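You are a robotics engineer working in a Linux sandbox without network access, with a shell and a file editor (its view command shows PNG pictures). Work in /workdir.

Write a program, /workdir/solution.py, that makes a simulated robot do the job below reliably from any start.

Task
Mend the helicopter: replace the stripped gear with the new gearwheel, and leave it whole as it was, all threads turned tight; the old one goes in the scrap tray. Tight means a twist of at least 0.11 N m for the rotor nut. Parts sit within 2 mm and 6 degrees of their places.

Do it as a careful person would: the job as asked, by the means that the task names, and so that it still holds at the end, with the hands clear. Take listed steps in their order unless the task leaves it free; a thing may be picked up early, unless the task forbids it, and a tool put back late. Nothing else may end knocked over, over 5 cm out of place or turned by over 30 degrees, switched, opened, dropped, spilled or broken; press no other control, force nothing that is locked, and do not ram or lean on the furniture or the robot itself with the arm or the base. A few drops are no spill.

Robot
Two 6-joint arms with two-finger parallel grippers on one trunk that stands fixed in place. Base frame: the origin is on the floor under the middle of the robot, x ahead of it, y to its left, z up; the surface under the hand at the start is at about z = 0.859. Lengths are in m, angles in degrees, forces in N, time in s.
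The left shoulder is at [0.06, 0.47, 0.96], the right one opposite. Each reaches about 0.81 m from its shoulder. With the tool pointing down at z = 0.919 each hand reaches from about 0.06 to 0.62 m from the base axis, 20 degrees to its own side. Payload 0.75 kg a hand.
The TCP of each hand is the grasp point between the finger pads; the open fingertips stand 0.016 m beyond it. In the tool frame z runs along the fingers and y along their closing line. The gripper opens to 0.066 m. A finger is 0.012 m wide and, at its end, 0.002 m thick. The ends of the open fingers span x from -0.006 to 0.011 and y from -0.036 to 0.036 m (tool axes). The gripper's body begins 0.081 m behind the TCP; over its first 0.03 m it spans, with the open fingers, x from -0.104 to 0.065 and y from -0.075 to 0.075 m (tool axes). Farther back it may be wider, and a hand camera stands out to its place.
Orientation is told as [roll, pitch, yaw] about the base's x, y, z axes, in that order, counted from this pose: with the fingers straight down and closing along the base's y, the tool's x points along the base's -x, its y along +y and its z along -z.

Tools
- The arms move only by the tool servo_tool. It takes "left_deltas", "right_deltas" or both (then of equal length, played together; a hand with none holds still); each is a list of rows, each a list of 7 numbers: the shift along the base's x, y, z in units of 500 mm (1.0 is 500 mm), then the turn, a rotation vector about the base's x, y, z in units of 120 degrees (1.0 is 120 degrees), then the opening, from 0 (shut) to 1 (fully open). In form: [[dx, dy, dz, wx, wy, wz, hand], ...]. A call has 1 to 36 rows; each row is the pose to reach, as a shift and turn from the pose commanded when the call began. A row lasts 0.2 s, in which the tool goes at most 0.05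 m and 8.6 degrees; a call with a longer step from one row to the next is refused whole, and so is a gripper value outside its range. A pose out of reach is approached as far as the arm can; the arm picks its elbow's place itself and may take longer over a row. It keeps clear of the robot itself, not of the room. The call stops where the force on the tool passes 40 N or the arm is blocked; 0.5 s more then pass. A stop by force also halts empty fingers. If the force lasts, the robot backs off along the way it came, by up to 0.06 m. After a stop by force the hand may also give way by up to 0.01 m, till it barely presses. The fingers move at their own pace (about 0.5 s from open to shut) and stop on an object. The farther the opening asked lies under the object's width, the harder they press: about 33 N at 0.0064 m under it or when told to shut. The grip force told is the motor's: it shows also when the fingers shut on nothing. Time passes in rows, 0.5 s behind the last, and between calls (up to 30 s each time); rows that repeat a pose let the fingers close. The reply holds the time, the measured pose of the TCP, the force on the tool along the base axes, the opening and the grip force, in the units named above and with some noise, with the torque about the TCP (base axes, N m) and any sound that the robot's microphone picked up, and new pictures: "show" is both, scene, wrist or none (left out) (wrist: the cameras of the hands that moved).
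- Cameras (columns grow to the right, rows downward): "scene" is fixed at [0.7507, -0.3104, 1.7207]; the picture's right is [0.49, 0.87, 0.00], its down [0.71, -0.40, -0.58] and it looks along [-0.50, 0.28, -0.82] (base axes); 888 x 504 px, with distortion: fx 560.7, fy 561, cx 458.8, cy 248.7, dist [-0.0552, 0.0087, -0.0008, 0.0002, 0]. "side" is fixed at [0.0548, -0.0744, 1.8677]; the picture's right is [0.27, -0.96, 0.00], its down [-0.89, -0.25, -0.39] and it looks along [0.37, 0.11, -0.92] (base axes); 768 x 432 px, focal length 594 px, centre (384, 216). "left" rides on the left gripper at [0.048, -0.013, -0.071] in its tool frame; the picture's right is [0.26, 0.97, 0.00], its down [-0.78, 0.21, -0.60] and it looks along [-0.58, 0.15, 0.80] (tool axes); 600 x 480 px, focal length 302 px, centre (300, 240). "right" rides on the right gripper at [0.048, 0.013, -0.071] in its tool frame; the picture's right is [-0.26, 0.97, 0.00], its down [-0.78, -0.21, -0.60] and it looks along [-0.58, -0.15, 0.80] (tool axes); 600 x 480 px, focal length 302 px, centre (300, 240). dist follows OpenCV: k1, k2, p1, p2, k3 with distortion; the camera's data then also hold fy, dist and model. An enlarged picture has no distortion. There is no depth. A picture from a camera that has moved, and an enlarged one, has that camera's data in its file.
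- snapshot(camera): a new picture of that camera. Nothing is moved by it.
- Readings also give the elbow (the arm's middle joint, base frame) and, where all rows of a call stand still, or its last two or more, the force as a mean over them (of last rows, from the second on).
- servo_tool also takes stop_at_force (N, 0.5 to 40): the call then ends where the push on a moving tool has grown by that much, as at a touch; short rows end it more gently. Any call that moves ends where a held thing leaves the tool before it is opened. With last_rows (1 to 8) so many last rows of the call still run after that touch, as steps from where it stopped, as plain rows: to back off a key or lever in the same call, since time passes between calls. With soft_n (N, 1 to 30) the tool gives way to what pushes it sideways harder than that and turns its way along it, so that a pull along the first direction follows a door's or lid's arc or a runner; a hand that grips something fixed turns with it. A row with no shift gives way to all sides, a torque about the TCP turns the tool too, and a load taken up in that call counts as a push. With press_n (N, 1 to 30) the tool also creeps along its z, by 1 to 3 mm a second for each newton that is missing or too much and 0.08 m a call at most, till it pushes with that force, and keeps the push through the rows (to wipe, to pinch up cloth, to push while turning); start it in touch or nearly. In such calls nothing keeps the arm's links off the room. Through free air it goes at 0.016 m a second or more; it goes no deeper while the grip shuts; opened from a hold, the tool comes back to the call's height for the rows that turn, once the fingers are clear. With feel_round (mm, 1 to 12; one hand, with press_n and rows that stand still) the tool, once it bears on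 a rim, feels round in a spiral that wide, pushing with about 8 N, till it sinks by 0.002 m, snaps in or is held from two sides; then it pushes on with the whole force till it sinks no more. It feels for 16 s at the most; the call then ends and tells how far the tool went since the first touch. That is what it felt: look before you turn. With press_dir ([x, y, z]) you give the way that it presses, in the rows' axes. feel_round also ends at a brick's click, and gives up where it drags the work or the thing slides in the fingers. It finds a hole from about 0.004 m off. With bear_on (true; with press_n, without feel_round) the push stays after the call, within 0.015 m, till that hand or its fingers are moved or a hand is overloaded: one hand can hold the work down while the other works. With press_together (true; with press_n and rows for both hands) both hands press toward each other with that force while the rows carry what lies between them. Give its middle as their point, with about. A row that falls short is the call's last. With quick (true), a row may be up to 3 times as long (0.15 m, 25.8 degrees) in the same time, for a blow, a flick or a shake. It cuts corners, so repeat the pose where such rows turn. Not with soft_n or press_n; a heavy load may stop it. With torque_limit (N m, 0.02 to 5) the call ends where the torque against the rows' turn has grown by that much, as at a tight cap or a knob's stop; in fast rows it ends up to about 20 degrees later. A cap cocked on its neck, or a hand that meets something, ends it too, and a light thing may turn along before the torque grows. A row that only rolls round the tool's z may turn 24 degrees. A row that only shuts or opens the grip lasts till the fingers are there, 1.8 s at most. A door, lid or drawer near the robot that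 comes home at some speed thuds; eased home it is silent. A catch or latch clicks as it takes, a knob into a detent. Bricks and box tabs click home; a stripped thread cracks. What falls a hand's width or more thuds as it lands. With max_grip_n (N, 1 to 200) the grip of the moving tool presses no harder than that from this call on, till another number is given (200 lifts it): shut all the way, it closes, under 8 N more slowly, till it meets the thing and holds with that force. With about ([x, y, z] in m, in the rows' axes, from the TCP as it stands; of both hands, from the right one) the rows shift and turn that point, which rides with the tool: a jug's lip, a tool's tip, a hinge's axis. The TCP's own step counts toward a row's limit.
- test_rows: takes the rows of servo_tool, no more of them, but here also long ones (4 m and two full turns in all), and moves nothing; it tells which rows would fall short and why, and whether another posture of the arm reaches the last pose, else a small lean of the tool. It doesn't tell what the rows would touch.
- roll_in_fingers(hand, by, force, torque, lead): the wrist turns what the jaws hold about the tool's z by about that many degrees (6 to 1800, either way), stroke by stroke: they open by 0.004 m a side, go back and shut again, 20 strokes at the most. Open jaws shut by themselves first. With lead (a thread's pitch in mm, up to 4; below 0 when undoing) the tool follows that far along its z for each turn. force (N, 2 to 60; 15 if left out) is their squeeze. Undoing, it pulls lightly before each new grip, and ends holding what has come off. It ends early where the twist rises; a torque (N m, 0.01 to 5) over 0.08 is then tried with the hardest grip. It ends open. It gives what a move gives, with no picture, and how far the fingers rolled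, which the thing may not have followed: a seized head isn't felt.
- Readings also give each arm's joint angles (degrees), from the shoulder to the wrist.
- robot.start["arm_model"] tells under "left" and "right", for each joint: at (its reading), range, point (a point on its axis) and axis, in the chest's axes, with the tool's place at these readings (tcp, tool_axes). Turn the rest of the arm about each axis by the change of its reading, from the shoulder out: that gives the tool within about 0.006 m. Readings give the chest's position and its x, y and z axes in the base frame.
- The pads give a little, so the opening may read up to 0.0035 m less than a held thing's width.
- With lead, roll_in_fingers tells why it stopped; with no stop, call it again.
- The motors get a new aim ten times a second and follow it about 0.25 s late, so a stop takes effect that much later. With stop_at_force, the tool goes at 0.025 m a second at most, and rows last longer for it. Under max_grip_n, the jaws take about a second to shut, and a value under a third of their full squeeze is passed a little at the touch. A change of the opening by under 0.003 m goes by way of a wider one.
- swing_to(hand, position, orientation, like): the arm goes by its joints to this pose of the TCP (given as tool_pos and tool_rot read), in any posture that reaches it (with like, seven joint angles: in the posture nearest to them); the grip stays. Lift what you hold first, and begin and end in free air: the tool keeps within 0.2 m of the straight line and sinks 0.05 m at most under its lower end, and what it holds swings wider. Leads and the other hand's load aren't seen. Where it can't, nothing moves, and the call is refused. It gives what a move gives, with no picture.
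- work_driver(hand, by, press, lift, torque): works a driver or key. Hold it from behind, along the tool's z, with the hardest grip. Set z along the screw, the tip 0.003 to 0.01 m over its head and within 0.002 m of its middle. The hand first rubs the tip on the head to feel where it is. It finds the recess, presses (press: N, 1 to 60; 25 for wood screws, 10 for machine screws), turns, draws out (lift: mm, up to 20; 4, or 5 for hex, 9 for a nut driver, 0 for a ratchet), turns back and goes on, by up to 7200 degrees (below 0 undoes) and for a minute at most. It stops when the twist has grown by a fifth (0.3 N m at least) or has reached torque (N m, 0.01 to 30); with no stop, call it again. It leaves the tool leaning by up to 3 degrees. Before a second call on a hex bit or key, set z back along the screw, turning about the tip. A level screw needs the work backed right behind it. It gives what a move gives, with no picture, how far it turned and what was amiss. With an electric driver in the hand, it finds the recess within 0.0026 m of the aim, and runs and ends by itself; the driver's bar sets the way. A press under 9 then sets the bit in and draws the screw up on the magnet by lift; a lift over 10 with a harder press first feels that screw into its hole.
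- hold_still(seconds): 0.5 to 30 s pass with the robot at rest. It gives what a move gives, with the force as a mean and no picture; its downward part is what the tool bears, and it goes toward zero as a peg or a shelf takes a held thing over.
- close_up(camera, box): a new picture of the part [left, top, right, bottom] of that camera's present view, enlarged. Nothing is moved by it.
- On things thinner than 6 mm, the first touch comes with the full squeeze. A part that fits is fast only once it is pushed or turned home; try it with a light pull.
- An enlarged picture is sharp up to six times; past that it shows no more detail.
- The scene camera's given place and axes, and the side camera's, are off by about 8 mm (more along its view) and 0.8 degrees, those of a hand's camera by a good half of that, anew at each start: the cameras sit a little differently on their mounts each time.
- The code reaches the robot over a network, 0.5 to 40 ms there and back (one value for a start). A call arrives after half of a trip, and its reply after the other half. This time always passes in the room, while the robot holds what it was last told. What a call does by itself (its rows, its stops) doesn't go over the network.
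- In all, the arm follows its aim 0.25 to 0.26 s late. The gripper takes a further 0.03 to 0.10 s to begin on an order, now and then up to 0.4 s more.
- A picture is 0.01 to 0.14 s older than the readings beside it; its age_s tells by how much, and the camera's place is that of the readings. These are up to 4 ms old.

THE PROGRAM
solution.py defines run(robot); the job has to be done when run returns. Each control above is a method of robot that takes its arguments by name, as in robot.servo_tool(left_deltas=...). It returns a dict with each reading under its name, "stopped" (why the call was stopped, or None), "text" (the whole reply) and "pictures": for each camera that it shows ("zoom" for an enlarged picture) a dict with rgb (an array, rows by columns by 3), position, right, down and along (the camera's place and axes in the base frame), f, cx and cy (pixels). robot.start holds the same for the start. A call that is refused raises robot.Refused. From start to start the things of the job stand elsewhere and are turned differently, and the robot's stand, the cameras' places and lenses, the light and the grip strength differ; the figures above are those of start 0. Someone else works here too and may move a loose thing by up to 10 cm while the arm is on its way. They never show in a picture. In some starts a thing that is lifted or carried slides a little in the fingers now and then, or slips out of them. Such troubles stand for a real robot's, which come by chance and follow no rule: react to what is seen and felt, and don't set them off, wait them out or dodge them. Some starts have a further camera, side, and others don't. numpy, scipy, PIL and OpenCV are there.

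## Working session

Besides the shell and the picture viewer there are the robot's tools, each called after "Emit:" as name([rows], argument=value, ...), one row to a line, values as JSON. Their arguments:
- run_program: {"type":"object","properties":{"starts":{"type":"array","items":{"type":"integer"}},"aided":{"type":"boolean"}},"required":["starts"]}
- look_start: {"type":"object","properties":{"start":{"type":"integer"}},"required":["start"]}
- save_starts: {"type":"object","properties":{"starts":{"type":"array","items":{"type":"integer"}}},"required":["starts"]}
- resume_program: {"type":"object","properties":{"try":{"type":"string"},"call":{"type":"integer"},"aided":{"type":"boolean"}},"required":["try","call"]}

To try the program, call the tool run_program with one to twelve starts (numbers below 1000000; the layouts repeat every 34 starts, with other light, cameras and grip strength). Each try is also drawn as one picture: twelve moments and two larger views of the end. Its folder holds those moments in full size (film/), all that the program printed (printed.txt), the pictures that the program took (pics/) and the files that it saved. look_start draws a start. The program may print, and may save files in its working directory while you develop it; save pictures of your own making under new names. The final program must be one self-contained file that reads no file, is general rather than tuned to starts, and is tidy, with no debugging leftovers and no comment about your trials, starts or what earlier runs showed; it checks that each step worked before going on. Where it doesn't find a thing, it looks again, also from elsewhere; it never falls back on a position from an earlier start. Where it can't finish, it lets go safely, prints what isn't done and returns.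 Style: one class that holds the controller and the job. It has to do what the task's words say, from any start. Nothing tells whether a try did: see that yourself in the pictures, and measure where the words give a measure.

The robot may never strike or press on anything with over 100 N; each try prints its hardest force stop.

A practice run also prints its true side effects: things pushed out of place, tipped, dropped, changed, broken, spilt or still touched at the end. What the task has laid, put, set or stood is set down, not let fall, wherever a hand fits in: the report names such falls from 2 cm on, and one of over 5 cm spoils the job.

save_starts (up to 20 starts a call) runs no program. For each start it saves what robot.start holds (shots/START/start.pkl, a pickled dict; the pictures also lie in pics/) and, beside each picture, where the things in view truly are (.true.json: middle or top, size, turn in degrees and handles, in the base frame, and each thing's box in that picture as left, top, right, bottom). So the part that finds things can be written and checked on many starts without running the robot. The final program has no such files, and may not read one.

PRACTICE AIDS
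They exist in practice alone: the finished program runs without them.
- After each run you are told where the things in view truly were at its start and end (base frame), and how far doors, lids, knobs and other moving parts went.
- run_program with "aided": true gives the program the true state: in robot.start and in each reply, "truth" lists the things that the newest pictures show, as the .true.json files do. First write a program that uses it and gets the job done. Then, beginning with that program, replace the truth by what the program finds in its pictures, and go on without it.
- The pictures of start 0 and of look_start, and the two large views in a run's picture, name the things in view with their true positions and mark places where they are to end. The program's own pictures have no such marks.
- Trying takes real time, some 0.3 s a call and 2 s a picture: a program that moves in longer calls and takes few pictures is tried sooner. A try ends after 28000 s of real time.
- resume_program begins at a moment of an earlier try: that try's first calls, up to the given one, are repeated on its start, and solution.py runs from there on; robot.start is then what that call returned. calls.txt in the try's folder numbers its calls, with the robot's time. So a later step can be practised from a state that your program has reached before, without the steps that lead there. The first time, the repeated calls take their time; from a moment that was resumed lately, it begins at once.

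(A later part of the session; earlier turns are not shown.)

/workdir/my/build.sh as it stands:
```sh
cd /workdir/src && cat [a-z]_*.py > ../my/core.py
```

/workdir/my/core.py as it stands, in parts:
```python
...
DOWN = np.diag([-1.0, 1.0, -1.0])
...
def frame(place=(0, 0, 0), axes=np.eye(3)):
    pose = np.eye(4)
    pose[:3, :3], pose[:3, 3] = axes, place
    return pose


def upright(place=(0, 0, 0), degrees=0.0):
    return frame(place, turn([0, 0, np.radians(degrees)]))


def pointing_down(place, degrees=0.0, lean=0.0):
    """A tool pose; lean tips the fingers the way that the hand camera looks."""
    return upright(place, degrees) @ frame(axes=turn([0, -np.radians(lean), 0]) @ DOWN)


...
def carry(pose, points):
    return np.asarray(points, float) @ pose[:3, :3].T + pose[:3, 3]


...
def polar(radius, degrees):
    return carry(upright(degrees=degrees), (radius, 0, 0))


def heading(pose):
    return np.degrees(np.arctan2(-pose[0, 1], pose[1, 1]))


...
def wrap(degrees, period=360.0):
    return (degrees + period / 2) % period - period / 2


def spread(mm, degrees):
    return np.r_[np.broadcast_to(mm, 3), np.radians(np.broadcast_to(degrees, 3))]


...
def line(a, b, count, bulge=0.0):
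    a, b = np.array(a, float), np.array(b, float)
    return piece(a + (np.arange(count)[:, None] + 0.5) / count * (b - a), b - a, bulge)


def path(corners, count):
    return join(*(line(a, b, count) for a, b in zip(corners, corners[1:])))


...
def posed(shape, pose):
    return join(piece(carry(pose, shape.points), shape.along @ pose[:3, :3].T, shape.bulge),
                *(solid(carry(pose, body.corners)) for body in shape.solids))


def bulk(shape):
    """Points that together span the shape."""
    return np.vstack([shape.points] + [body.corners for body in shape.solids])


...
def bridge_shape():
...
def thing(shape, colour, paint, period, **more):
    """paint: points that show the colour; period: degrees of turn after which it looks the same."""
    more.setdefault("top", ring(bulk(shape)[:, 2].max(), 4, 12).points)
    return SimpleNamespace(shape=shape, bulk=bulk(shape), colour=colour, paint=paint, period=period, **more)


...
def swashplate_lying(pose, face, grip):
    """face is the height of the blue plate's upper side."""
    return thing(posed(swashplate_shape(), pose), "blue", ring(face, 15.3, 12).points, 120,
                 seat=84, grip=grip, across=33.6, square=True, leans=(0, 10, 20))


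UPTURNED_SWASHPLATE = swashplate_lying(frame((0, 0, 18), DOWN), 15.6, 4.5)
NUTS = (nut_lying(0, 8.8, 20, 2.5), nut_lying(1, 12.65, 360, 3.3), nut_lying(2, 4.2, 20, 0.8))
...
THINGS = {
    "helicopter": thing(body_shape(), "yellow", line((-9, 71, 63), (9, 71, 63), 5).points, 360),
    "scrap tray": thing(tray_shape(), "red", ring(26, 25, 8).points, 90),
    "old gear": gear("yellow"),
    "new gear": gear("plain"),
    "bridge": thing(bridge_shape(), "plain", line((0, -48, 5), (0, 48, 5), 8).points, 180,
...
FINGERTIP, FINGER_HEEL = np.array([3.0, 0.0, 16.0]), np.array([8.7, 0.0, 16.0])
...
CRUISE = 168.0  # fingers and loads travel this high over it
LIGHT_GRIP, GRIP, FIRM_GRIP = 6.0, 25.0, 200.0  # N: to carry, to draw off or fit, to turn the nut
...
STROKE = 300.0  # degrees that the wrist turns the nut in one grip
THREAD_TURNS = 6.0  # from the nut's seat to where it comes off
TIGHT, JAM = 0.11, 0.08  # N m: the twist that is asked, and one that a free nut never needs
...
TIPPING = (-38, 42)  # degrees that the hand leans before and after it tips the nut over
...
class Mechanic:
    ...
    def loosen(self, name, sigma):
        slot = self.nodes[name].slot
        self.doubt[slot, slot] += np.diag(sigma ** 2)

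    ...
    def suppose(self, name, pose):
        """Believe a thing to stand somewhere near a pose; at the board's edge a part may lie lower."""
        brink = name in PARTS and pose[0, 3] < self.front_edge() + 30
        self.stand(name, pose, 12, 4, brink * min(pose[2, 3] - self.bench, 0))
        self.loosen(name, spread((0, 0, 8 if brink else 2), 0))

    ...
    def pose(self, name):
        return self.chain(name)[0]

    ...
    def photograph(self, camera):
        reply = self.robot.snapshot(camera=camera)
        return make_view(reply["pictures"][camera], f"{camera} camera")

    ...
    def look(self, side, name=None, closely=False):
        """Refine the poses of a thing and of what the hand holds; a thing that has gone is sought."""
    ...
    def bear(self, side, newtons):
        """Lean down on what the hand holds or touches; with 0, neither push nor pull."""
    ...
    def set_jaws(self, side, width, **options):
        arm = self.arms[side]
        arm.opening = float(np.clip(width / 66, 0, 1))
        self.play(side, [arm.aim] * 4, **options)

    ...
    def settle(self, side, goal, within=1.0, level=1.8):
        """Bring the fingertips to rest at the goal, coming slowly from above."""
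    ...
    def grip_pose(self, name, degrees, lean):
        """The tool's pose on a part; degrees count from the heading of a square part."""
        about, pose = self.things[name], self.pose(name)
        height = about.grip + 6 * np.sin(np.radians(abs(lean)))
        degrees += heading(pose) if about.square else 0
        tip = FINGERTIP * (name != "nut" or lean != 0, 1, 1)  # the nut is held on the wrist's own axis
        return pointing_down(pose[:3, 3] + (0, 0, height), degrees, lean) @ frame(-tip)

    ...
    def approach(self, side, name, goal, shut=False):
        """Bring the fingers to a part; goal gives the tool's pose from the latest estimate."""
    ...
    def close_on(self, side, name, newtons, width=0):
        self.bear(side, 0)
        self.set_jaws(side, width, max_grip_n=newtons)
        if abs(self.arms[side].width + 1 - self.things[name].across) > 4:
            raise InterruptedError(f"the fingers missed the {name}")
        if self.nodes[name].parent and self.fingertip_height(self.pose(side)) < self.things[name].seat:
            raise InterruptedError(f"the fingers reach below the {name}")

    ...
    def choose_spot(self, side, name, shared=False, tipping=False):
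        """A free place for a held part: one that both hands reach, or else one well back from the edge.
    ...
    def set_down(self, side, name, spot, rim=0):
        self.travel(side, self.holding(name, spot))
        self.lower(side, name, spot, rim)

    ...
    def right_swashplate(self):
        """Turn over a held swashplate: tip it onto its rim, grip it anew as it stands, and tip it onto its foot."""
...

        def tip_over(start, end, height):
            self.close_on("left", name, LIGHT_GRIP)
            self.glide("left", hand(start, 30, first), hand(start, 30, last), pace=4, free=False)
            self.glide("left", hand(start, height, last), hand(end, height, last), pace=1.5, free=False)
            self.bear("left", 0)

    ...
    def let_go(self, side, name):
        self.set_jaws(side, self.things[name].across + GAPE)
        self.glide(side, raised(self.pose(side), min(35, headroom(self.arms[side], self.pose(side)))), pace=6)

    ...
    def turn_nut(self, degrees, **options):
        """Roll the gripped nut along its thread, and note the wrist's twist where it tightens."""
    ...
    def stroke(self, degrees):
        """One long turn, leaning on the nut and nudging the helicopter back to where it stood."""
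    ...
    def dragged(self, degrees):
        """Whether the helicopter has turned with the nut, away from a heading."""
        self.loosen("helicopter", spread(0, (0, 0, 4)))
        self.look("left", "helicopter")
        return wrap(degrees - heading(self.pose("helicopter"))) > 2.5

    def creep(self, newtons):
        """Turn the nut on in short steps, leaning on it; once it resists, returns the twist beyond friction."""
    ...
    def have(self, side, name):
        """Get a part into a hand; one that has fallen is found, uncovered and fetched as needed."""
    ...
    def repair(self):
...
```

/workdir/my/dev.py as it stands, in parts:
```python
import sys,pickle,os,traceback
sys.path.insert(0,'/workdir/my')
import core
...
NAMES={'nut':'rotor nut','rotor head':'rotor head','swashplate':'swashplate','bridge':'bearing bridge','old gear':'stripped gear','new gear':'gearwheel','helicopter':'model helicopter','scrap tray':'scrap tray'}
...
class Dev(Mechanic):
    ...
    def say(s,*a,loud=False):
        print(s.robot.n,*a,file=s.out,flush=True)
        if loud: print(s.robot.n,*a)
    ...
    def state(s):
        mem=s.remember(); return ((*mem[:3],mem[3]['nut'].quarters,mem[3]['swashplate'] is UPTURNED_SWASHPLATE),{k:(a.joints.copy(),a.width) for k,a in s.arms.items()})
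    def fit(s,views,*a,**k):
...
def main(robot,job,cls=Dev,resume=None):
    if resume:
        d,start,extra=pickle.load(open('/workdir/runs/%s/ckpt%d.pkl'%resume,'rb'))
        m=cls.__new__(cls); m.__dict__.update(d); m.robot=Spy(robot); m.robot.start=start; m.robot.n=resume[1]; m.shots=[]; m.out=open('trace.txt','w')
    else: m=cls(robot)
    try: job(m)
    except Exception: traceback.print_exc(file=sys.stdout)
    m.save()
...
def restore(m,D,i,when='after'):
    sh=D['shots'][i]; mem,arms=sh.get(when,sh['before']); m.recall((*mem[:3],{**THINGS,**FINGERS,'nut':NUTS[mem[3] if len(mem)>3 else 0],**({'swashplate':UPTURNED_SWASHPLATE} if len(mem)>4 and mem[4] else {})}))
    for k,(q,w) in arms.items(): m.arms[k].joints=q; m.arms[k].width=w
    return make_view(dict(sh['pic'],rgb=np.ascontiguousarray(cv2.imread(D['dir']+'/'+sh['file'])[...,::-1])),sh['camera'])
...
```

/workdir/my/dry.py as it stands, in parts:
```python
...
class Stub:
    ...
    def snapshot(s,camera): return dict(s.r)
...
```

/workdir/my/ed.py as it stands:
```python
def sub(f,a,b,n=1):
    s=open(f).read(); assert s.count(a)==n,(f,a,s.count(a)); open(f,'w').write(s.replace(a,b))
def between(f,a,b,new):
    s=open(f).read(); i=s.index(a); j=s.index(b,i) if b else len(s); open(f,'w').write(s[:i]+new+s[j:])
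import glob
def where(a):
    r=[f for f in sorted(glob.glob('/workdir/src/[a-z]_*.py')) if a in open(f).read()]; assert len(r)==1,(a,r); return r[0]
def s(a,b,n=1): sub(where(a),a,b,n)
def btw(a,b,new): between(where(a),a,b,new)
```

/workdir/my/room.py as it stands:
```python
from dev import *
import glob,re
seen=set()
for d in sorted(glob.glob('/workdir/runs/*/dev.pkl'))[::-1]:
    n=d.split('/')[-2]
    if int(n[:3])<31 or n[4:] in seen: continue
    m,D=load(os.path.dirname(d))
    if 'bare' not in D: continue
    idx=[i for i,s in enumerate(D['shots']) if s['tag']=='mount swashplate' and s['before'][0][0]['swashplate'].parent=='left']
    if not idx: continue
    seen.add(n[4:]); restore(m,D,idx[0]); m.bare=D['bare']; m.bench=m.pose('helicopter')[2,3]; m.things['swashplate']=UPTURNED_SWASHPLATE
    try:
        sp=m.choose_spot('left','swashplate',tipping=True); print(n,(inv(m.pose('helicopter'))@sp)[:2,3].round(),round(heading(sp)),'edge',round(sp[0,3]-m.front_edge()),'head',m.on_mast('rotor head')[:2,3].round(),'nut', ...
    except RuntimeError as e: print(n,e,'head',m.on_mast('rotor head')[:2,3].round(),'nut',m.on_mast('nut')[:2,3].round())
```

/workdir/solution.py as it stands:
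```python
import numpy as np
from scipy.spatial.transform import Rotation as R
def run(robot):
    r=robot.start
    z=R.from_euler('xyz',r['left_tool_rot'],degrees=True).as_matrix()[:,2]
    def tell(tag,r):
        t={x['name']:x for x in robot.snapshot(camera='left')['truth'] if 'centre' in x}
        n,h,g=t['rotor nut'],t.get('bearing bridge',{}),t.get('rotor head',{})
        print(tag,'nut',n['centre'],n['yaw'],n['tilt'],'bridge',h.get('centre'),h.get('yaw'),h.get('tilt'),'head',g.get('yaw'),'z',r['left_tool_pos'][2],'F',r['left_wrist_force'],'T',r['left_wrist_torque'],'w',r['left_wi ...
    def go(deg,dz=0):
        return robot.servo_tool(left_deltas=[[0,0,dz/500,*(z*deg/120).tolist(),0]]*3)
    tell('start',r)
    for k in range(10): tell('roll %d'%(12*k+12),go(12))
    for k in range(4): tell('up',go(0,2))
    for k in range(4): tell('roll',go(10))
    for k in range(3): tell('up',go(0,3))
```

```bash
cd /workdir; python3 - <<'E'
s=open('solution.py').read()
s=s[:s.index("    tell('start'")]+'''    tell('start',r)
    for k in range(2): tell('roll',go(8))
    for k in range(3): tell('back',go(-8))
    for k in range(4): tell('roll',go(10))
    for k in range(5): tell('up',go(0,3))
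'''
s=s.replace(",'F',r['left_wrist_force'],'T',r['left_wrist_torque'],'w',r['left_width']",",'F',r['left_wrist_force'][2],'T',r['left_wrist_torque'][2]").replace("h.get('centre'),","")
open('solution.py','w').write(s)
E
head -7 runs/052_start293/printed.txt | cut -c1-160
```

```text
start nut [0.395, 0.119, 1.012] -158.0 0 bridge [0.395, 0.119, 0.945] -89.0 0 head -89.0 z 1.0216 F [4.2, -4.3, 13.6] T [0.02, 0.19, 0.01] w 0.0247
roll 12 nut [0.395, 0.119, 1.012] -147.0 0 bridge [0.395, 0.119, 0.945] -89.0 0 head -89.0 z 1.0217 F [-1.2, 1.2, 8.0] T [-0.13, -0.05, -0.13] w 0.0247
roll 24 nut [0.395, 0.119, 1.012] -136.0 0 bridge [0.395, 0.119, 0.945] -89.0 0 head -89.0 z 1.0217 F [-0.6, 3.0, 6.8] T [0.07, -0.06, -0.06] w 0.0246
roll 36 nut [0.394, 0.118, 1.012] -135.0 0 bridge [0.394, 0.119, 0.945] -90.0 0 head -90.0 z 1.0211 F [-0.2, 2.4, 7.6] T [-0.01, -0.13, -0.12] w 0.0231
roll 48 nut [0.394, 0.118, 1.012] -123.0 0 bridge [0.394, 0.119, 0.945] -90.0 0 head -90.0 z 1.0211 F [-0.3, 1.1, 9.3] T [0.01, -0.06, -0.04] w 0.0231
roll 60 nut [0.394, 0.118, 1.012] -111.0 0 bridge [0.394, 0.119, 0.945] -90.0 0 head -90.0 z 1.0212 F [3.5, -2.5, 13.1] T [0.06, 0.03, -0.13] w 0.0231
roll 72 nut [0.394, 0.118, 1.012] -100.0 0 bridge [0.394, 0.119, 0.945] -90.0 0 head -90.0 z 1.0212 F [0.5, 1.6, 12.0] T [0.1, -0.04, -0.14] w 0.0231
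```

Emit:
resume_program(try="051_start293", call=141, aided=true)

```text
start 293: the program ran to its end; ended at 246 s after 29 calls; force stops 0; side effects: heli nut is still touched; picture: runs/053_start293/film.png
truly, at the start (base frame, m): gearwheel middle [0.413, 0.334, 0.876], turned 126.0 degrees; bearing bridge middle [0.398, 0.12, 0.945], turned -90.0 degrees; swashplate middle [0.398, 0.12, 0.961], turned -90.0 degrees; rotor head middle [0.398, 0.12, 0.985], turned -90.0 degrees; rotor nut middle [0.398, 0.12, 1.006], turned -90.0 degrees; stripped gear middle [0.398, 0.12, 0.928], turned -90.0 degrees; scrap tray top [0.363, -0.265, 0.872], turned -90.0 degrees; model helicopter middle [0.398, 0.042, 0.938], turned -90.0 degrees; scrap tray middle [0.363, -0.265, 0.881], turned -90.0 degrees; brass wool ball middle [0.57, -0.04, 0.888], turned -90.0 degrees; nut driver middle [0.555, 0.27, 0.877], turned 180.0 degrees; speed controller board middle [0.59, 0.14, 0.882], turned -90.0 degrees; flight battery middle [0.615, 0.341, 0.883], turned 91.0 degrees
truly, at the end (base frame, m): gearwheel middle [0.413, 0.334, 0.876], turned 126.0 degrees; bearing bridge middle [0.395, 0.118, 0.945], turned -70.0 degrees; swashplate middle [0.395, 0.118, 0.961], turned -70.0 degrees; rotor head middle [0.395, 0.118, 0.985], turned -70.0 degrees; rotor nut middle [0.395, 0.119, 1.028], turned -54.0 degrees; stripped gear middle [0.395, 0.118, 0.928], turned -71.0 degrees; scrap tray top [0.363, -0.265, 0.872], turned -90.0 degrees; model helicopter middle [0.421, 0.045, 0.938], turned -70.0 degrees; speed controller board middle [0.59, 0.14, 0.882], turned -90.0 degrees; brass wool ball middle [0.57, -0.04, 0.888], turned -90.0 degrees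; nut driver middle [0.555, 0.27, 0.877], turned 180.0 degrees; solder reel middle [0.65, 0.045, 0.88], turned -90.0 degrees; soldering iron stand middle [0.635, -0.04, 0.889], turned -90.0 degrees; flight battery middle [0.615, 0.341, 0.883], turned 91.0 degrees; soldering iron middle [0.649, -0.04, 0.907], turned -90.0 degrees; temperature dial middle [0.761, 0.106, 0.948], turned to 0.0 degrees (shut 0.0, open 240.0)
truly, parts that move: temperature dial turns from 0 (shut) to 240 (open) degrees: 0 at the start, 0 to 0 on the way, 0 at the end
start nut [0.395, 0.117, 1.012] -87.0 0 bridge -75.0 0 head -74.0 z 1.0209 F 0.7 T 0.07
roll nut [0.395, 0.117, 1.012] -80.0 0 bridge -75.0 0 head -74.0 z 1.021 F -0.4 T -0.11
roll nut [0.395, 0.118, 1.012] -72.0 0 bridge -70.0 0 head -70.0 z 1.0211 F 0.4 T -0.2
back nut [0.395, 0.118, 1.012] -79.0 0 bridge -70.0 0 head -70.0 z 1.0211 F 4.7 T 0.13
back nut [0.395, 0.118, 1.012] -87.0 0 bridge -70.0 0 head -70.0 z 1.021 F 1.9 T 0.15
back nut [0.395, 0.118, 1.012] -94.0 0 bridge -70.0 0 head -70.0 z 1.021 F 0.9 T 0.1
roll nut [0.395, 0.118, 1.012] -85.0 0 bridge -70.0 0 head -70.0 z 1.021 F 5.1 T -0.11
roll nut [0.395, 0.118, 1.012] -75.0 0 bridge -70.0 0 head -70.0 z 1.0211 F 0.6 T -0.09
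roll nut [0.395, 0.118, 1.013] -65.0 0 bridge -70.0 0 head -70.0 z 1.0214 F 0.5 T -0.09
roll nut [0.395, 0.118, 1.013] -55.0 1 bridge -70.0 0 head -70.0 z 1.0221 F -0.2 T -0.08
up nut [0.395, 0.118, 1.014] -54.0 1 bridge -70.0 0 head -70.0 z 1.0222 F 0.3 T -0.13
up nut [0.395, 0.118, 1.017] -54.0 1 bridge -70.0 0 head -70.0 z 1.0258 F -4.3 T -0.11
up nut [0.395, 0.119, 1.021] -54.0 1 bridge -70.0 0 head -70.0 z 1.0294 F -4.2 T -0.06
up nut [0.395, 0.119, 1.025] -54.0 1 bridge -70.0 0 head -70.0 z 1.0337 F -4.8 T -0.01
up nut [0.395, 0.119, 1.028] -54.0 1 bridge -70.0 0 head -70.0 z 1.0371 F -4.1 T -0.04
```

```bash
cd /workdir; cat > solution.py <<'E'
def run(robot):
    r=robot.start
    print(r['left_tool_pos'],r['stopped'])
    for k in range(4):
        for c in ('scene','side'):
            try: t={x['name']:x for x in robot.snapshot(camera=c)['truth'] if 'centre' in x}
            except robot.Refused: continue
            g=t.get('swashplate'); print(c,g and (g['centre'],g['tilt']))
        robot.hold_still(seconds=0.5)
E
```

```text
(no output)
```

Emit:
resume_program(try="051_start287", call=185, aided=true)

```text
start 287: the program ran to its end; ended at 313 s after 12 calls; force stops 0; side effects: none; picture: runs/054_start287/film.png
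truly, at the start (base frame, m): gearwheel middle [0.331, 0.292, 0.876], turned 152.0 degrees; bearing bridge middle [0.448, 0.22, 0.945], turned -90.0 degrees; swashplate middle [0.448, 0.22, 0.961], turned -90.0 degrees; rotor head middle [0.448, 0.22, 0.985], turned -90.0 degrees; rotor nut middle [0.448, 0.22, 1.006], turned -90.0 degrees; stripped gear middle [0.448, 0.22, 0.928], turned -90.0 degrees; scrap tray top [0.413, -0.165, 0.872], turned -90.0 degrees; model helicopter middle [0.448, 0.142, 0.938], turned -90.0 degrees; nut driver middle [0.605, 0.37, 0.877], turned 180.0 degrees; speed controller board middle [0.64, 0.24, 0.882], turned -90.0 degrees; flight battery middle [0.665, 0.441, 0.883], turned 91.0 degrees; scrap tray middle [0.413, -0.165, 0.881], turned -90.0 degrees
truly, at the end (base frame, m): gearwheel middle [0.331, 0.292, 0.876], turned 152.0 degrees; bearing bridge middle [0.449, 0.221, 0.945], turned -89.0 degrees; rotor head middle [0.441, 0.578, 0.883], turned 90.0 degrees; rotor nut middle [0.539, 0.462, 0.874], turned 4.0 degrees; stripped gear middle [0.449, 0.221, 0.928], turned -89.0 degrees; scrap tray top [0.413, -0.165, 0.872], turned -90.0 degrees; model helicopter middle [0.45, 0.144, 0.938], turned -89.0 degrees; speed controller board middle [0.64, 0.24, 0.882], turned -90.0 degrees; nut driver middle [0.605, 0.37, 0.877], turned 180.0 degrees; brass wool ball middle [0.62, 0.06, 0.888], turned -90.0 degrees; solder reel middle [0.7, 0.145, 0.88], turned -90.0 degrees; flight battery middle [0.665, 0.441, 0.883], turned 91.0 degrees; soldering iron stand middle [0.685, 0.06, 0.889], turned -90.0 degrees; soldering iron middle [0.699, 0.06, 0.907], turned -90.0 degrees; soldering station switch middle [0.81, 0.254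, 0.944], turned to -12.0 degrees (shut -12.0, open 12.0); temperature dial middle [0.811, 0.206, 0.948], turned to 0.0 degrees (shut 0.0, open 240.0)
truly, parts that move: temperature dial turns from 0 (shut) to 240 (open) degrees: 0 at the start, 0 to 0 on the way, 0 at the end; pitch stick turns from 0 (shut) to 27 (open) degrees: -0 at the start, -0 to -0 on the way, -0 at the end; throttle stick turns from -27 (shut) to 27 (open) degrees: -27 at the start, -27 to -27 on the way, -27 at the end; transmitter power switch turns from -12 (shut) to 12 (open) degrees: -12 at the start, -12 to -12 on the way, -12 at the end; yaw gimbal turns from 0 (shut) to 25 (open) degrees: 0 at the start, 0 to 0 on the way, 0 at the end; stop button slides from 0 (shut) to 2 (open) mm: -0 at the start, -0 to -0 on the way, -0 at the end; roll gimbal turns from 0 (shut) to 25 (open) degrees: 0 at the start, 0 to 0 on the way, 0 at the end; soldering station switch turns from -12 (shut) to 12 (open) degrees: -12 at the start, -12 to -12 on the way, -12 at the end
[0.4542, 0.2457, 1.0562] stopped in row 7 (left hand): the held thing left the tool; the commanded pose is now the measured one
scene ([0.165, 0.086, 0.058], 151)
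side None
scene None
side None
scene None
side None
scene None
side None
```

```bash
cd /workdir/my; cat > e9.py <<'E'
from ed import *
# models
s('''UPTURNED_SWASHPLATE = swashplate_lying(frame((0, 0, 18), DOWN), 15.6, 4.5)
''','''def bridge_lying(pose, face):
    return thing(posed(bridge_shape(), pose), "plain", line((0, -48, face), (0, 48, face), 8).points, 180,
                 seat=70, grip=3.0, across=20, square=True, leans=(0, 10, 20), top=[(0, -45, face), (0, 45, face)])


UPTURNED = {"swashplate": swashplate_lying(frame((0, 0, 18), DOWN), 15.6, 4.5),
            "bridge": bridge_lying(frame((0, 0, 14), DOWN), 14)}
''')
btw('    "bridge": thing(bridge_shape()','    "swashplate": swashplate_lying(np.eye','    "bridge": bridge_lying(np.eye(4), 5),\n')
s("about = UPTURNED_SWASHPLATE if","about = UPTURNED[name] if")
s('''        if self.things[name] is UPTURNED_SWASHPLATE:
            self.right_swashplate()
''','''        if self.things[name] is not THINGS[name]:
            self.turn_over(name)
''')
btw("    def right_swashplate(self):","    def let_go(",'''    def turn_over(self, name):
        """Set a held part that is upside down back on its foot, beginning with a tip of the hand.

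        The bridge then swings on between the pads, round its lower end; the swashplate is gripped anew on its rim.
        """
        first, last = TIPPING
        self.set_down("left", name, self.choose_spot("left", name, tipping=True))
        self.approach("left", name, lambda: self.grip_pose(name, -90, first))
        foot = upright(self.pose(name)[:3, 3], heading(self.pose("left")) + 90)

        def hand(onward, height, lean=last):
            return foot @ pointing_down((0, onward, max(height, 5.5)), -90, lean) @ frame(-FINGERTIP)

        def tip_over(onward, height, *way):
            self.close_on("left", name, LIGHT_GRIP)
            self.glide("left", hand(0, height, first), hand(onward, height), pace=4, free=False)
            self.glide("left", *(hand(*point) for point in way), pace=1.5, free=False)
            self.bear("left", 0)

        self.suppose(name, foot)
        if name == "bridge":
            tip_over(-73, 70, *(polar(60, angle)[:2] - (63, 6) for angle in range(100, 0, -10)))
        else:
            tip_over(-13, 30, (-13, 10.5), (0, 10.5))  # drawn along the bench, it comes to stand square
            self.set_jaws("left", self.things[name].across + 4)
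            self.glide("left", *(hand(3, 16, lean) for lean in np.linspace(last, first, 5)), pace=3, free=False)
            self.settle("left", hand(3, 13.3, first))
            tip_over(3, 30, (3, 0))
        self.things[name] = THINGS[name]
        self.let_go("left", name)

''')
s("for lean in TIPPING for rise in (0, 12)]","for lean in TIPPING for rise in (0, about.bulk[:, 1].max())]")
s("before and after it tips the nut over","before and after it tips a part over")
# route
btw('''        corners = [carry(mast, (65 * back, y, CRUISE + 15)) for y in (50, 170)''','''        corners = [corner for corner in corners if headroom''','''        ys = () if norm(near) > 30 else (15,) if far[0] * back > 65 else (15, 150) if far[1] > 150 else ()
        corners = [carry(mast, (65 * back, y, CRUISE + 15)) for y in ys]
''')
s("a small load goes round the nose, not over it.","a small load goes round behind the helicopter.")
# thread's end
btw('''    def dragged(self, degrees):''','''    def creep(''','''    def heading_now(self):
        """The heading of the helicopter, which may have turned with the nut."""
        self.loosen("helicopter", spread(0, (0, 0, 4)))
        self.look("left", "helicopter")
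        return heading(self.pose("helicopter"))

    def ease_off(self):
        """Turn the nut over the thread's end in short steps, and back a little wherever it catches."""
        self.bear("left", 4)
        for _ in range(10):
            before = heading(self.pose("helicopter"))
            self.turn_nut(13)
            if wrap(self.heading_now() - before) > 2.5:
                self.bear("left", 0)
                self.turn_nut(-26)
        self.bear("left", 0)

''')
s('''            if felt > 1.7 * TIGHT or ((felt > TIGHT / 2 or len(self.twists) % 4 == 0) and self.dragged(start)):
''','''            watchful = felt > TIGHT / 2 or len(self.twists) % 4 == 0
            if felt > 1.7 * TIGHT or (watchful and wrap(start - self.heading_now()) > 2.5):
''')
s('''            self.stroke(np.clip(360 * (THREAD_TURNS + 0.2 - self.nut_turns), 90, STROKE))
''','''            if self.nut_turns < THREAD_TURNS - 0.3:
                self.stroke(min(STROKE, 360 * (THREAD_TURNS - 0.15 - self.nut_turns)))
            else:
                self.ease_off()
''')
s('''"""Turn the nut until it comes off, and little farther, lest it cock on the mast; the hand keeps it."""''','''"""Turn the nut until it comes off; the hand keeps it."""''')
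E
python3 e9.py; cd ..; bash my/build.sh; awk 'length>120' my/core.py; grep -n "def polar" -A4 my/core.py; grep -n "def wrap" -A4 my/core.py
cd my; sed -i "s/mem\[3\]\['swashplate'\] is UPTURNED_SWASHPLATE)/[n for n in UPTURNED if mem[3][n] is UPTURNED[n]])/; s/\*\*({'swashplate':UPTURNED_SWASHPLATE} if len(mem)>4 and mem\[4\] else {})/**{n:UPTURNED[n] for n in (['swashplate'] if mem[4] is True else mem[4] or []) } /; s/mem,arms=sh.get(when,sh\['before'\]);/mem,arms=sh.get(when,sh['before']); mem=(*mem,0,0);/" dev.py; sed -i 's/UPTURNED_SWASHPLATE/UPTURNED["swashplate"]/' room.py; grep -n UPTURNED dev.py
cat > ../solution.py <<'E'
import sys; sys.path.insert(0,'/workdir/my')
from dev import *
NAME='bridge'
class T(Dev):
    watch=False
    def tell(s,tag,loud=True):
        s.photograph('left')
        t=s.robot.truth[NAMES[NAME]]; s.say(tag,t['centre'],t['yaw'],t['tilt'],loud=loud)
    def glide(s,side,*g,**k):
        if sys._getframe(1).f_code.co_name=='tip_over' and len(g)>4:
            for i in range(0,len(g),2): super().glide(side,*g[i:i+2],**k); s.tell('   arc',False)
        else: super().glide(side,*g,**k)
    def turn_over(s,name):
        try: super().turn_over(name)
        finally: s.tell('ROLLED')
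    def flip(s):
        s.have('left',NAME)
        if s.things[NAME] is THINGS[NAME]:
            s.turn_over(NAME)
            if s.robot.truth[NAMES[NAME]]['tilt']>150: s.things[NAME]=UPTURNED[NAME]
    def steps(s): return super().steps()[:5]+[('flip',s.flip),('mount',s.mount,NAME),('tell',s.tell,'END')]
def run(robot): main(robot,lambda m:m.repair(),T)
E
```

```text
76:def polar(radius, degrees):
77-    return carry(upright(degrees=degrees), (radius, 0, 0))
78-
79-
80-def heading(pose):
88:def wrap(degrees, period=360.0):
89-    return (degrees + period / 2) % period - period / 2
90-
91-
92-def spread(mm, degrees):
39:        mem=s.remember(); return ((*mem[:3],mem[3]['nut'].quarters,[n for n in UPTURNED if mem[3][n] is UPTURNED[n]]),{k:(a.joints.copy(),a.width) for k,a in s.arms.items()})
121:    sh=D['shots'][i]; mem,arms=sh.get(when,sh['before']); mem=(*mem,0,0); m.recall((*mem[:3],{**THINGS,**FINGERS,'nut':NUTS[mem[3] if len(mem)>3 else 0],**{n:UPTURNED[n] for n in (['swashplate'] if mem[4] is True else mem[4] or []) } }))
```

```bash
cd /workdir; cat solution.py | head -120; wc -l src/*.py my/core.py; ls runs | tail
```

```text
import sys; sys.path.insert(0,'/workdir/my')
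from dev import *
NAME='bridge'
class T(Dev):
    watch=False
    def tell(s,tag,loud=True):
        s.photograph('left')
        t=s.robot.truth[NAMES[NAME]]; s.say(tag,t['centre'],t['yaw'],t['tilt'],loud=loud)
    def glide(s,side,*g,**k):
        if sys._getframe(1).f_code.co_name=='tip_over' and len(g)>4:
            for i in range(0,len(g),2): super().glide(side,*g[i:i+2],**k); s.tell('   arc',False)
        else: super().glide(side,*g,**k)
    def turn_over(s,name):
        try: super().turn_over(name)
        finally: s.tell('ROLLED')
    def flip(s):
        s.have('left',NAME)
        if s.things[NAME] is THINGS[NAME]:
            s.turn_over(NAME)
            if s.robot.truth[NAMES[NAME]]['tilt']>150: s.things[NAME]=UPTURNED[NAME]
    def steps(s): return super().steps()[:5]+[('flip',s.flip),('mount',s.mount,NAME),('tell',s.tell,'END')]
def run(robot): main(robot,lambda m:m.repair(),T)
   173 src/a_geometry.py
    91 src/b_shapes.py
   155 src/c_models.py
    73 src/d_pictures.py
   330 src/e_class.py
   236 src/f_finding.py
   193 src/g_moving.py
   415 src/h_handling.py
   299 src/i_job.py
  1965 my/core.py
  3930 total
051_start290
051_start291
051_start292
051_start293
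051_start294
051_start295
051_start296
052_start293
053_start293
054_start287
```

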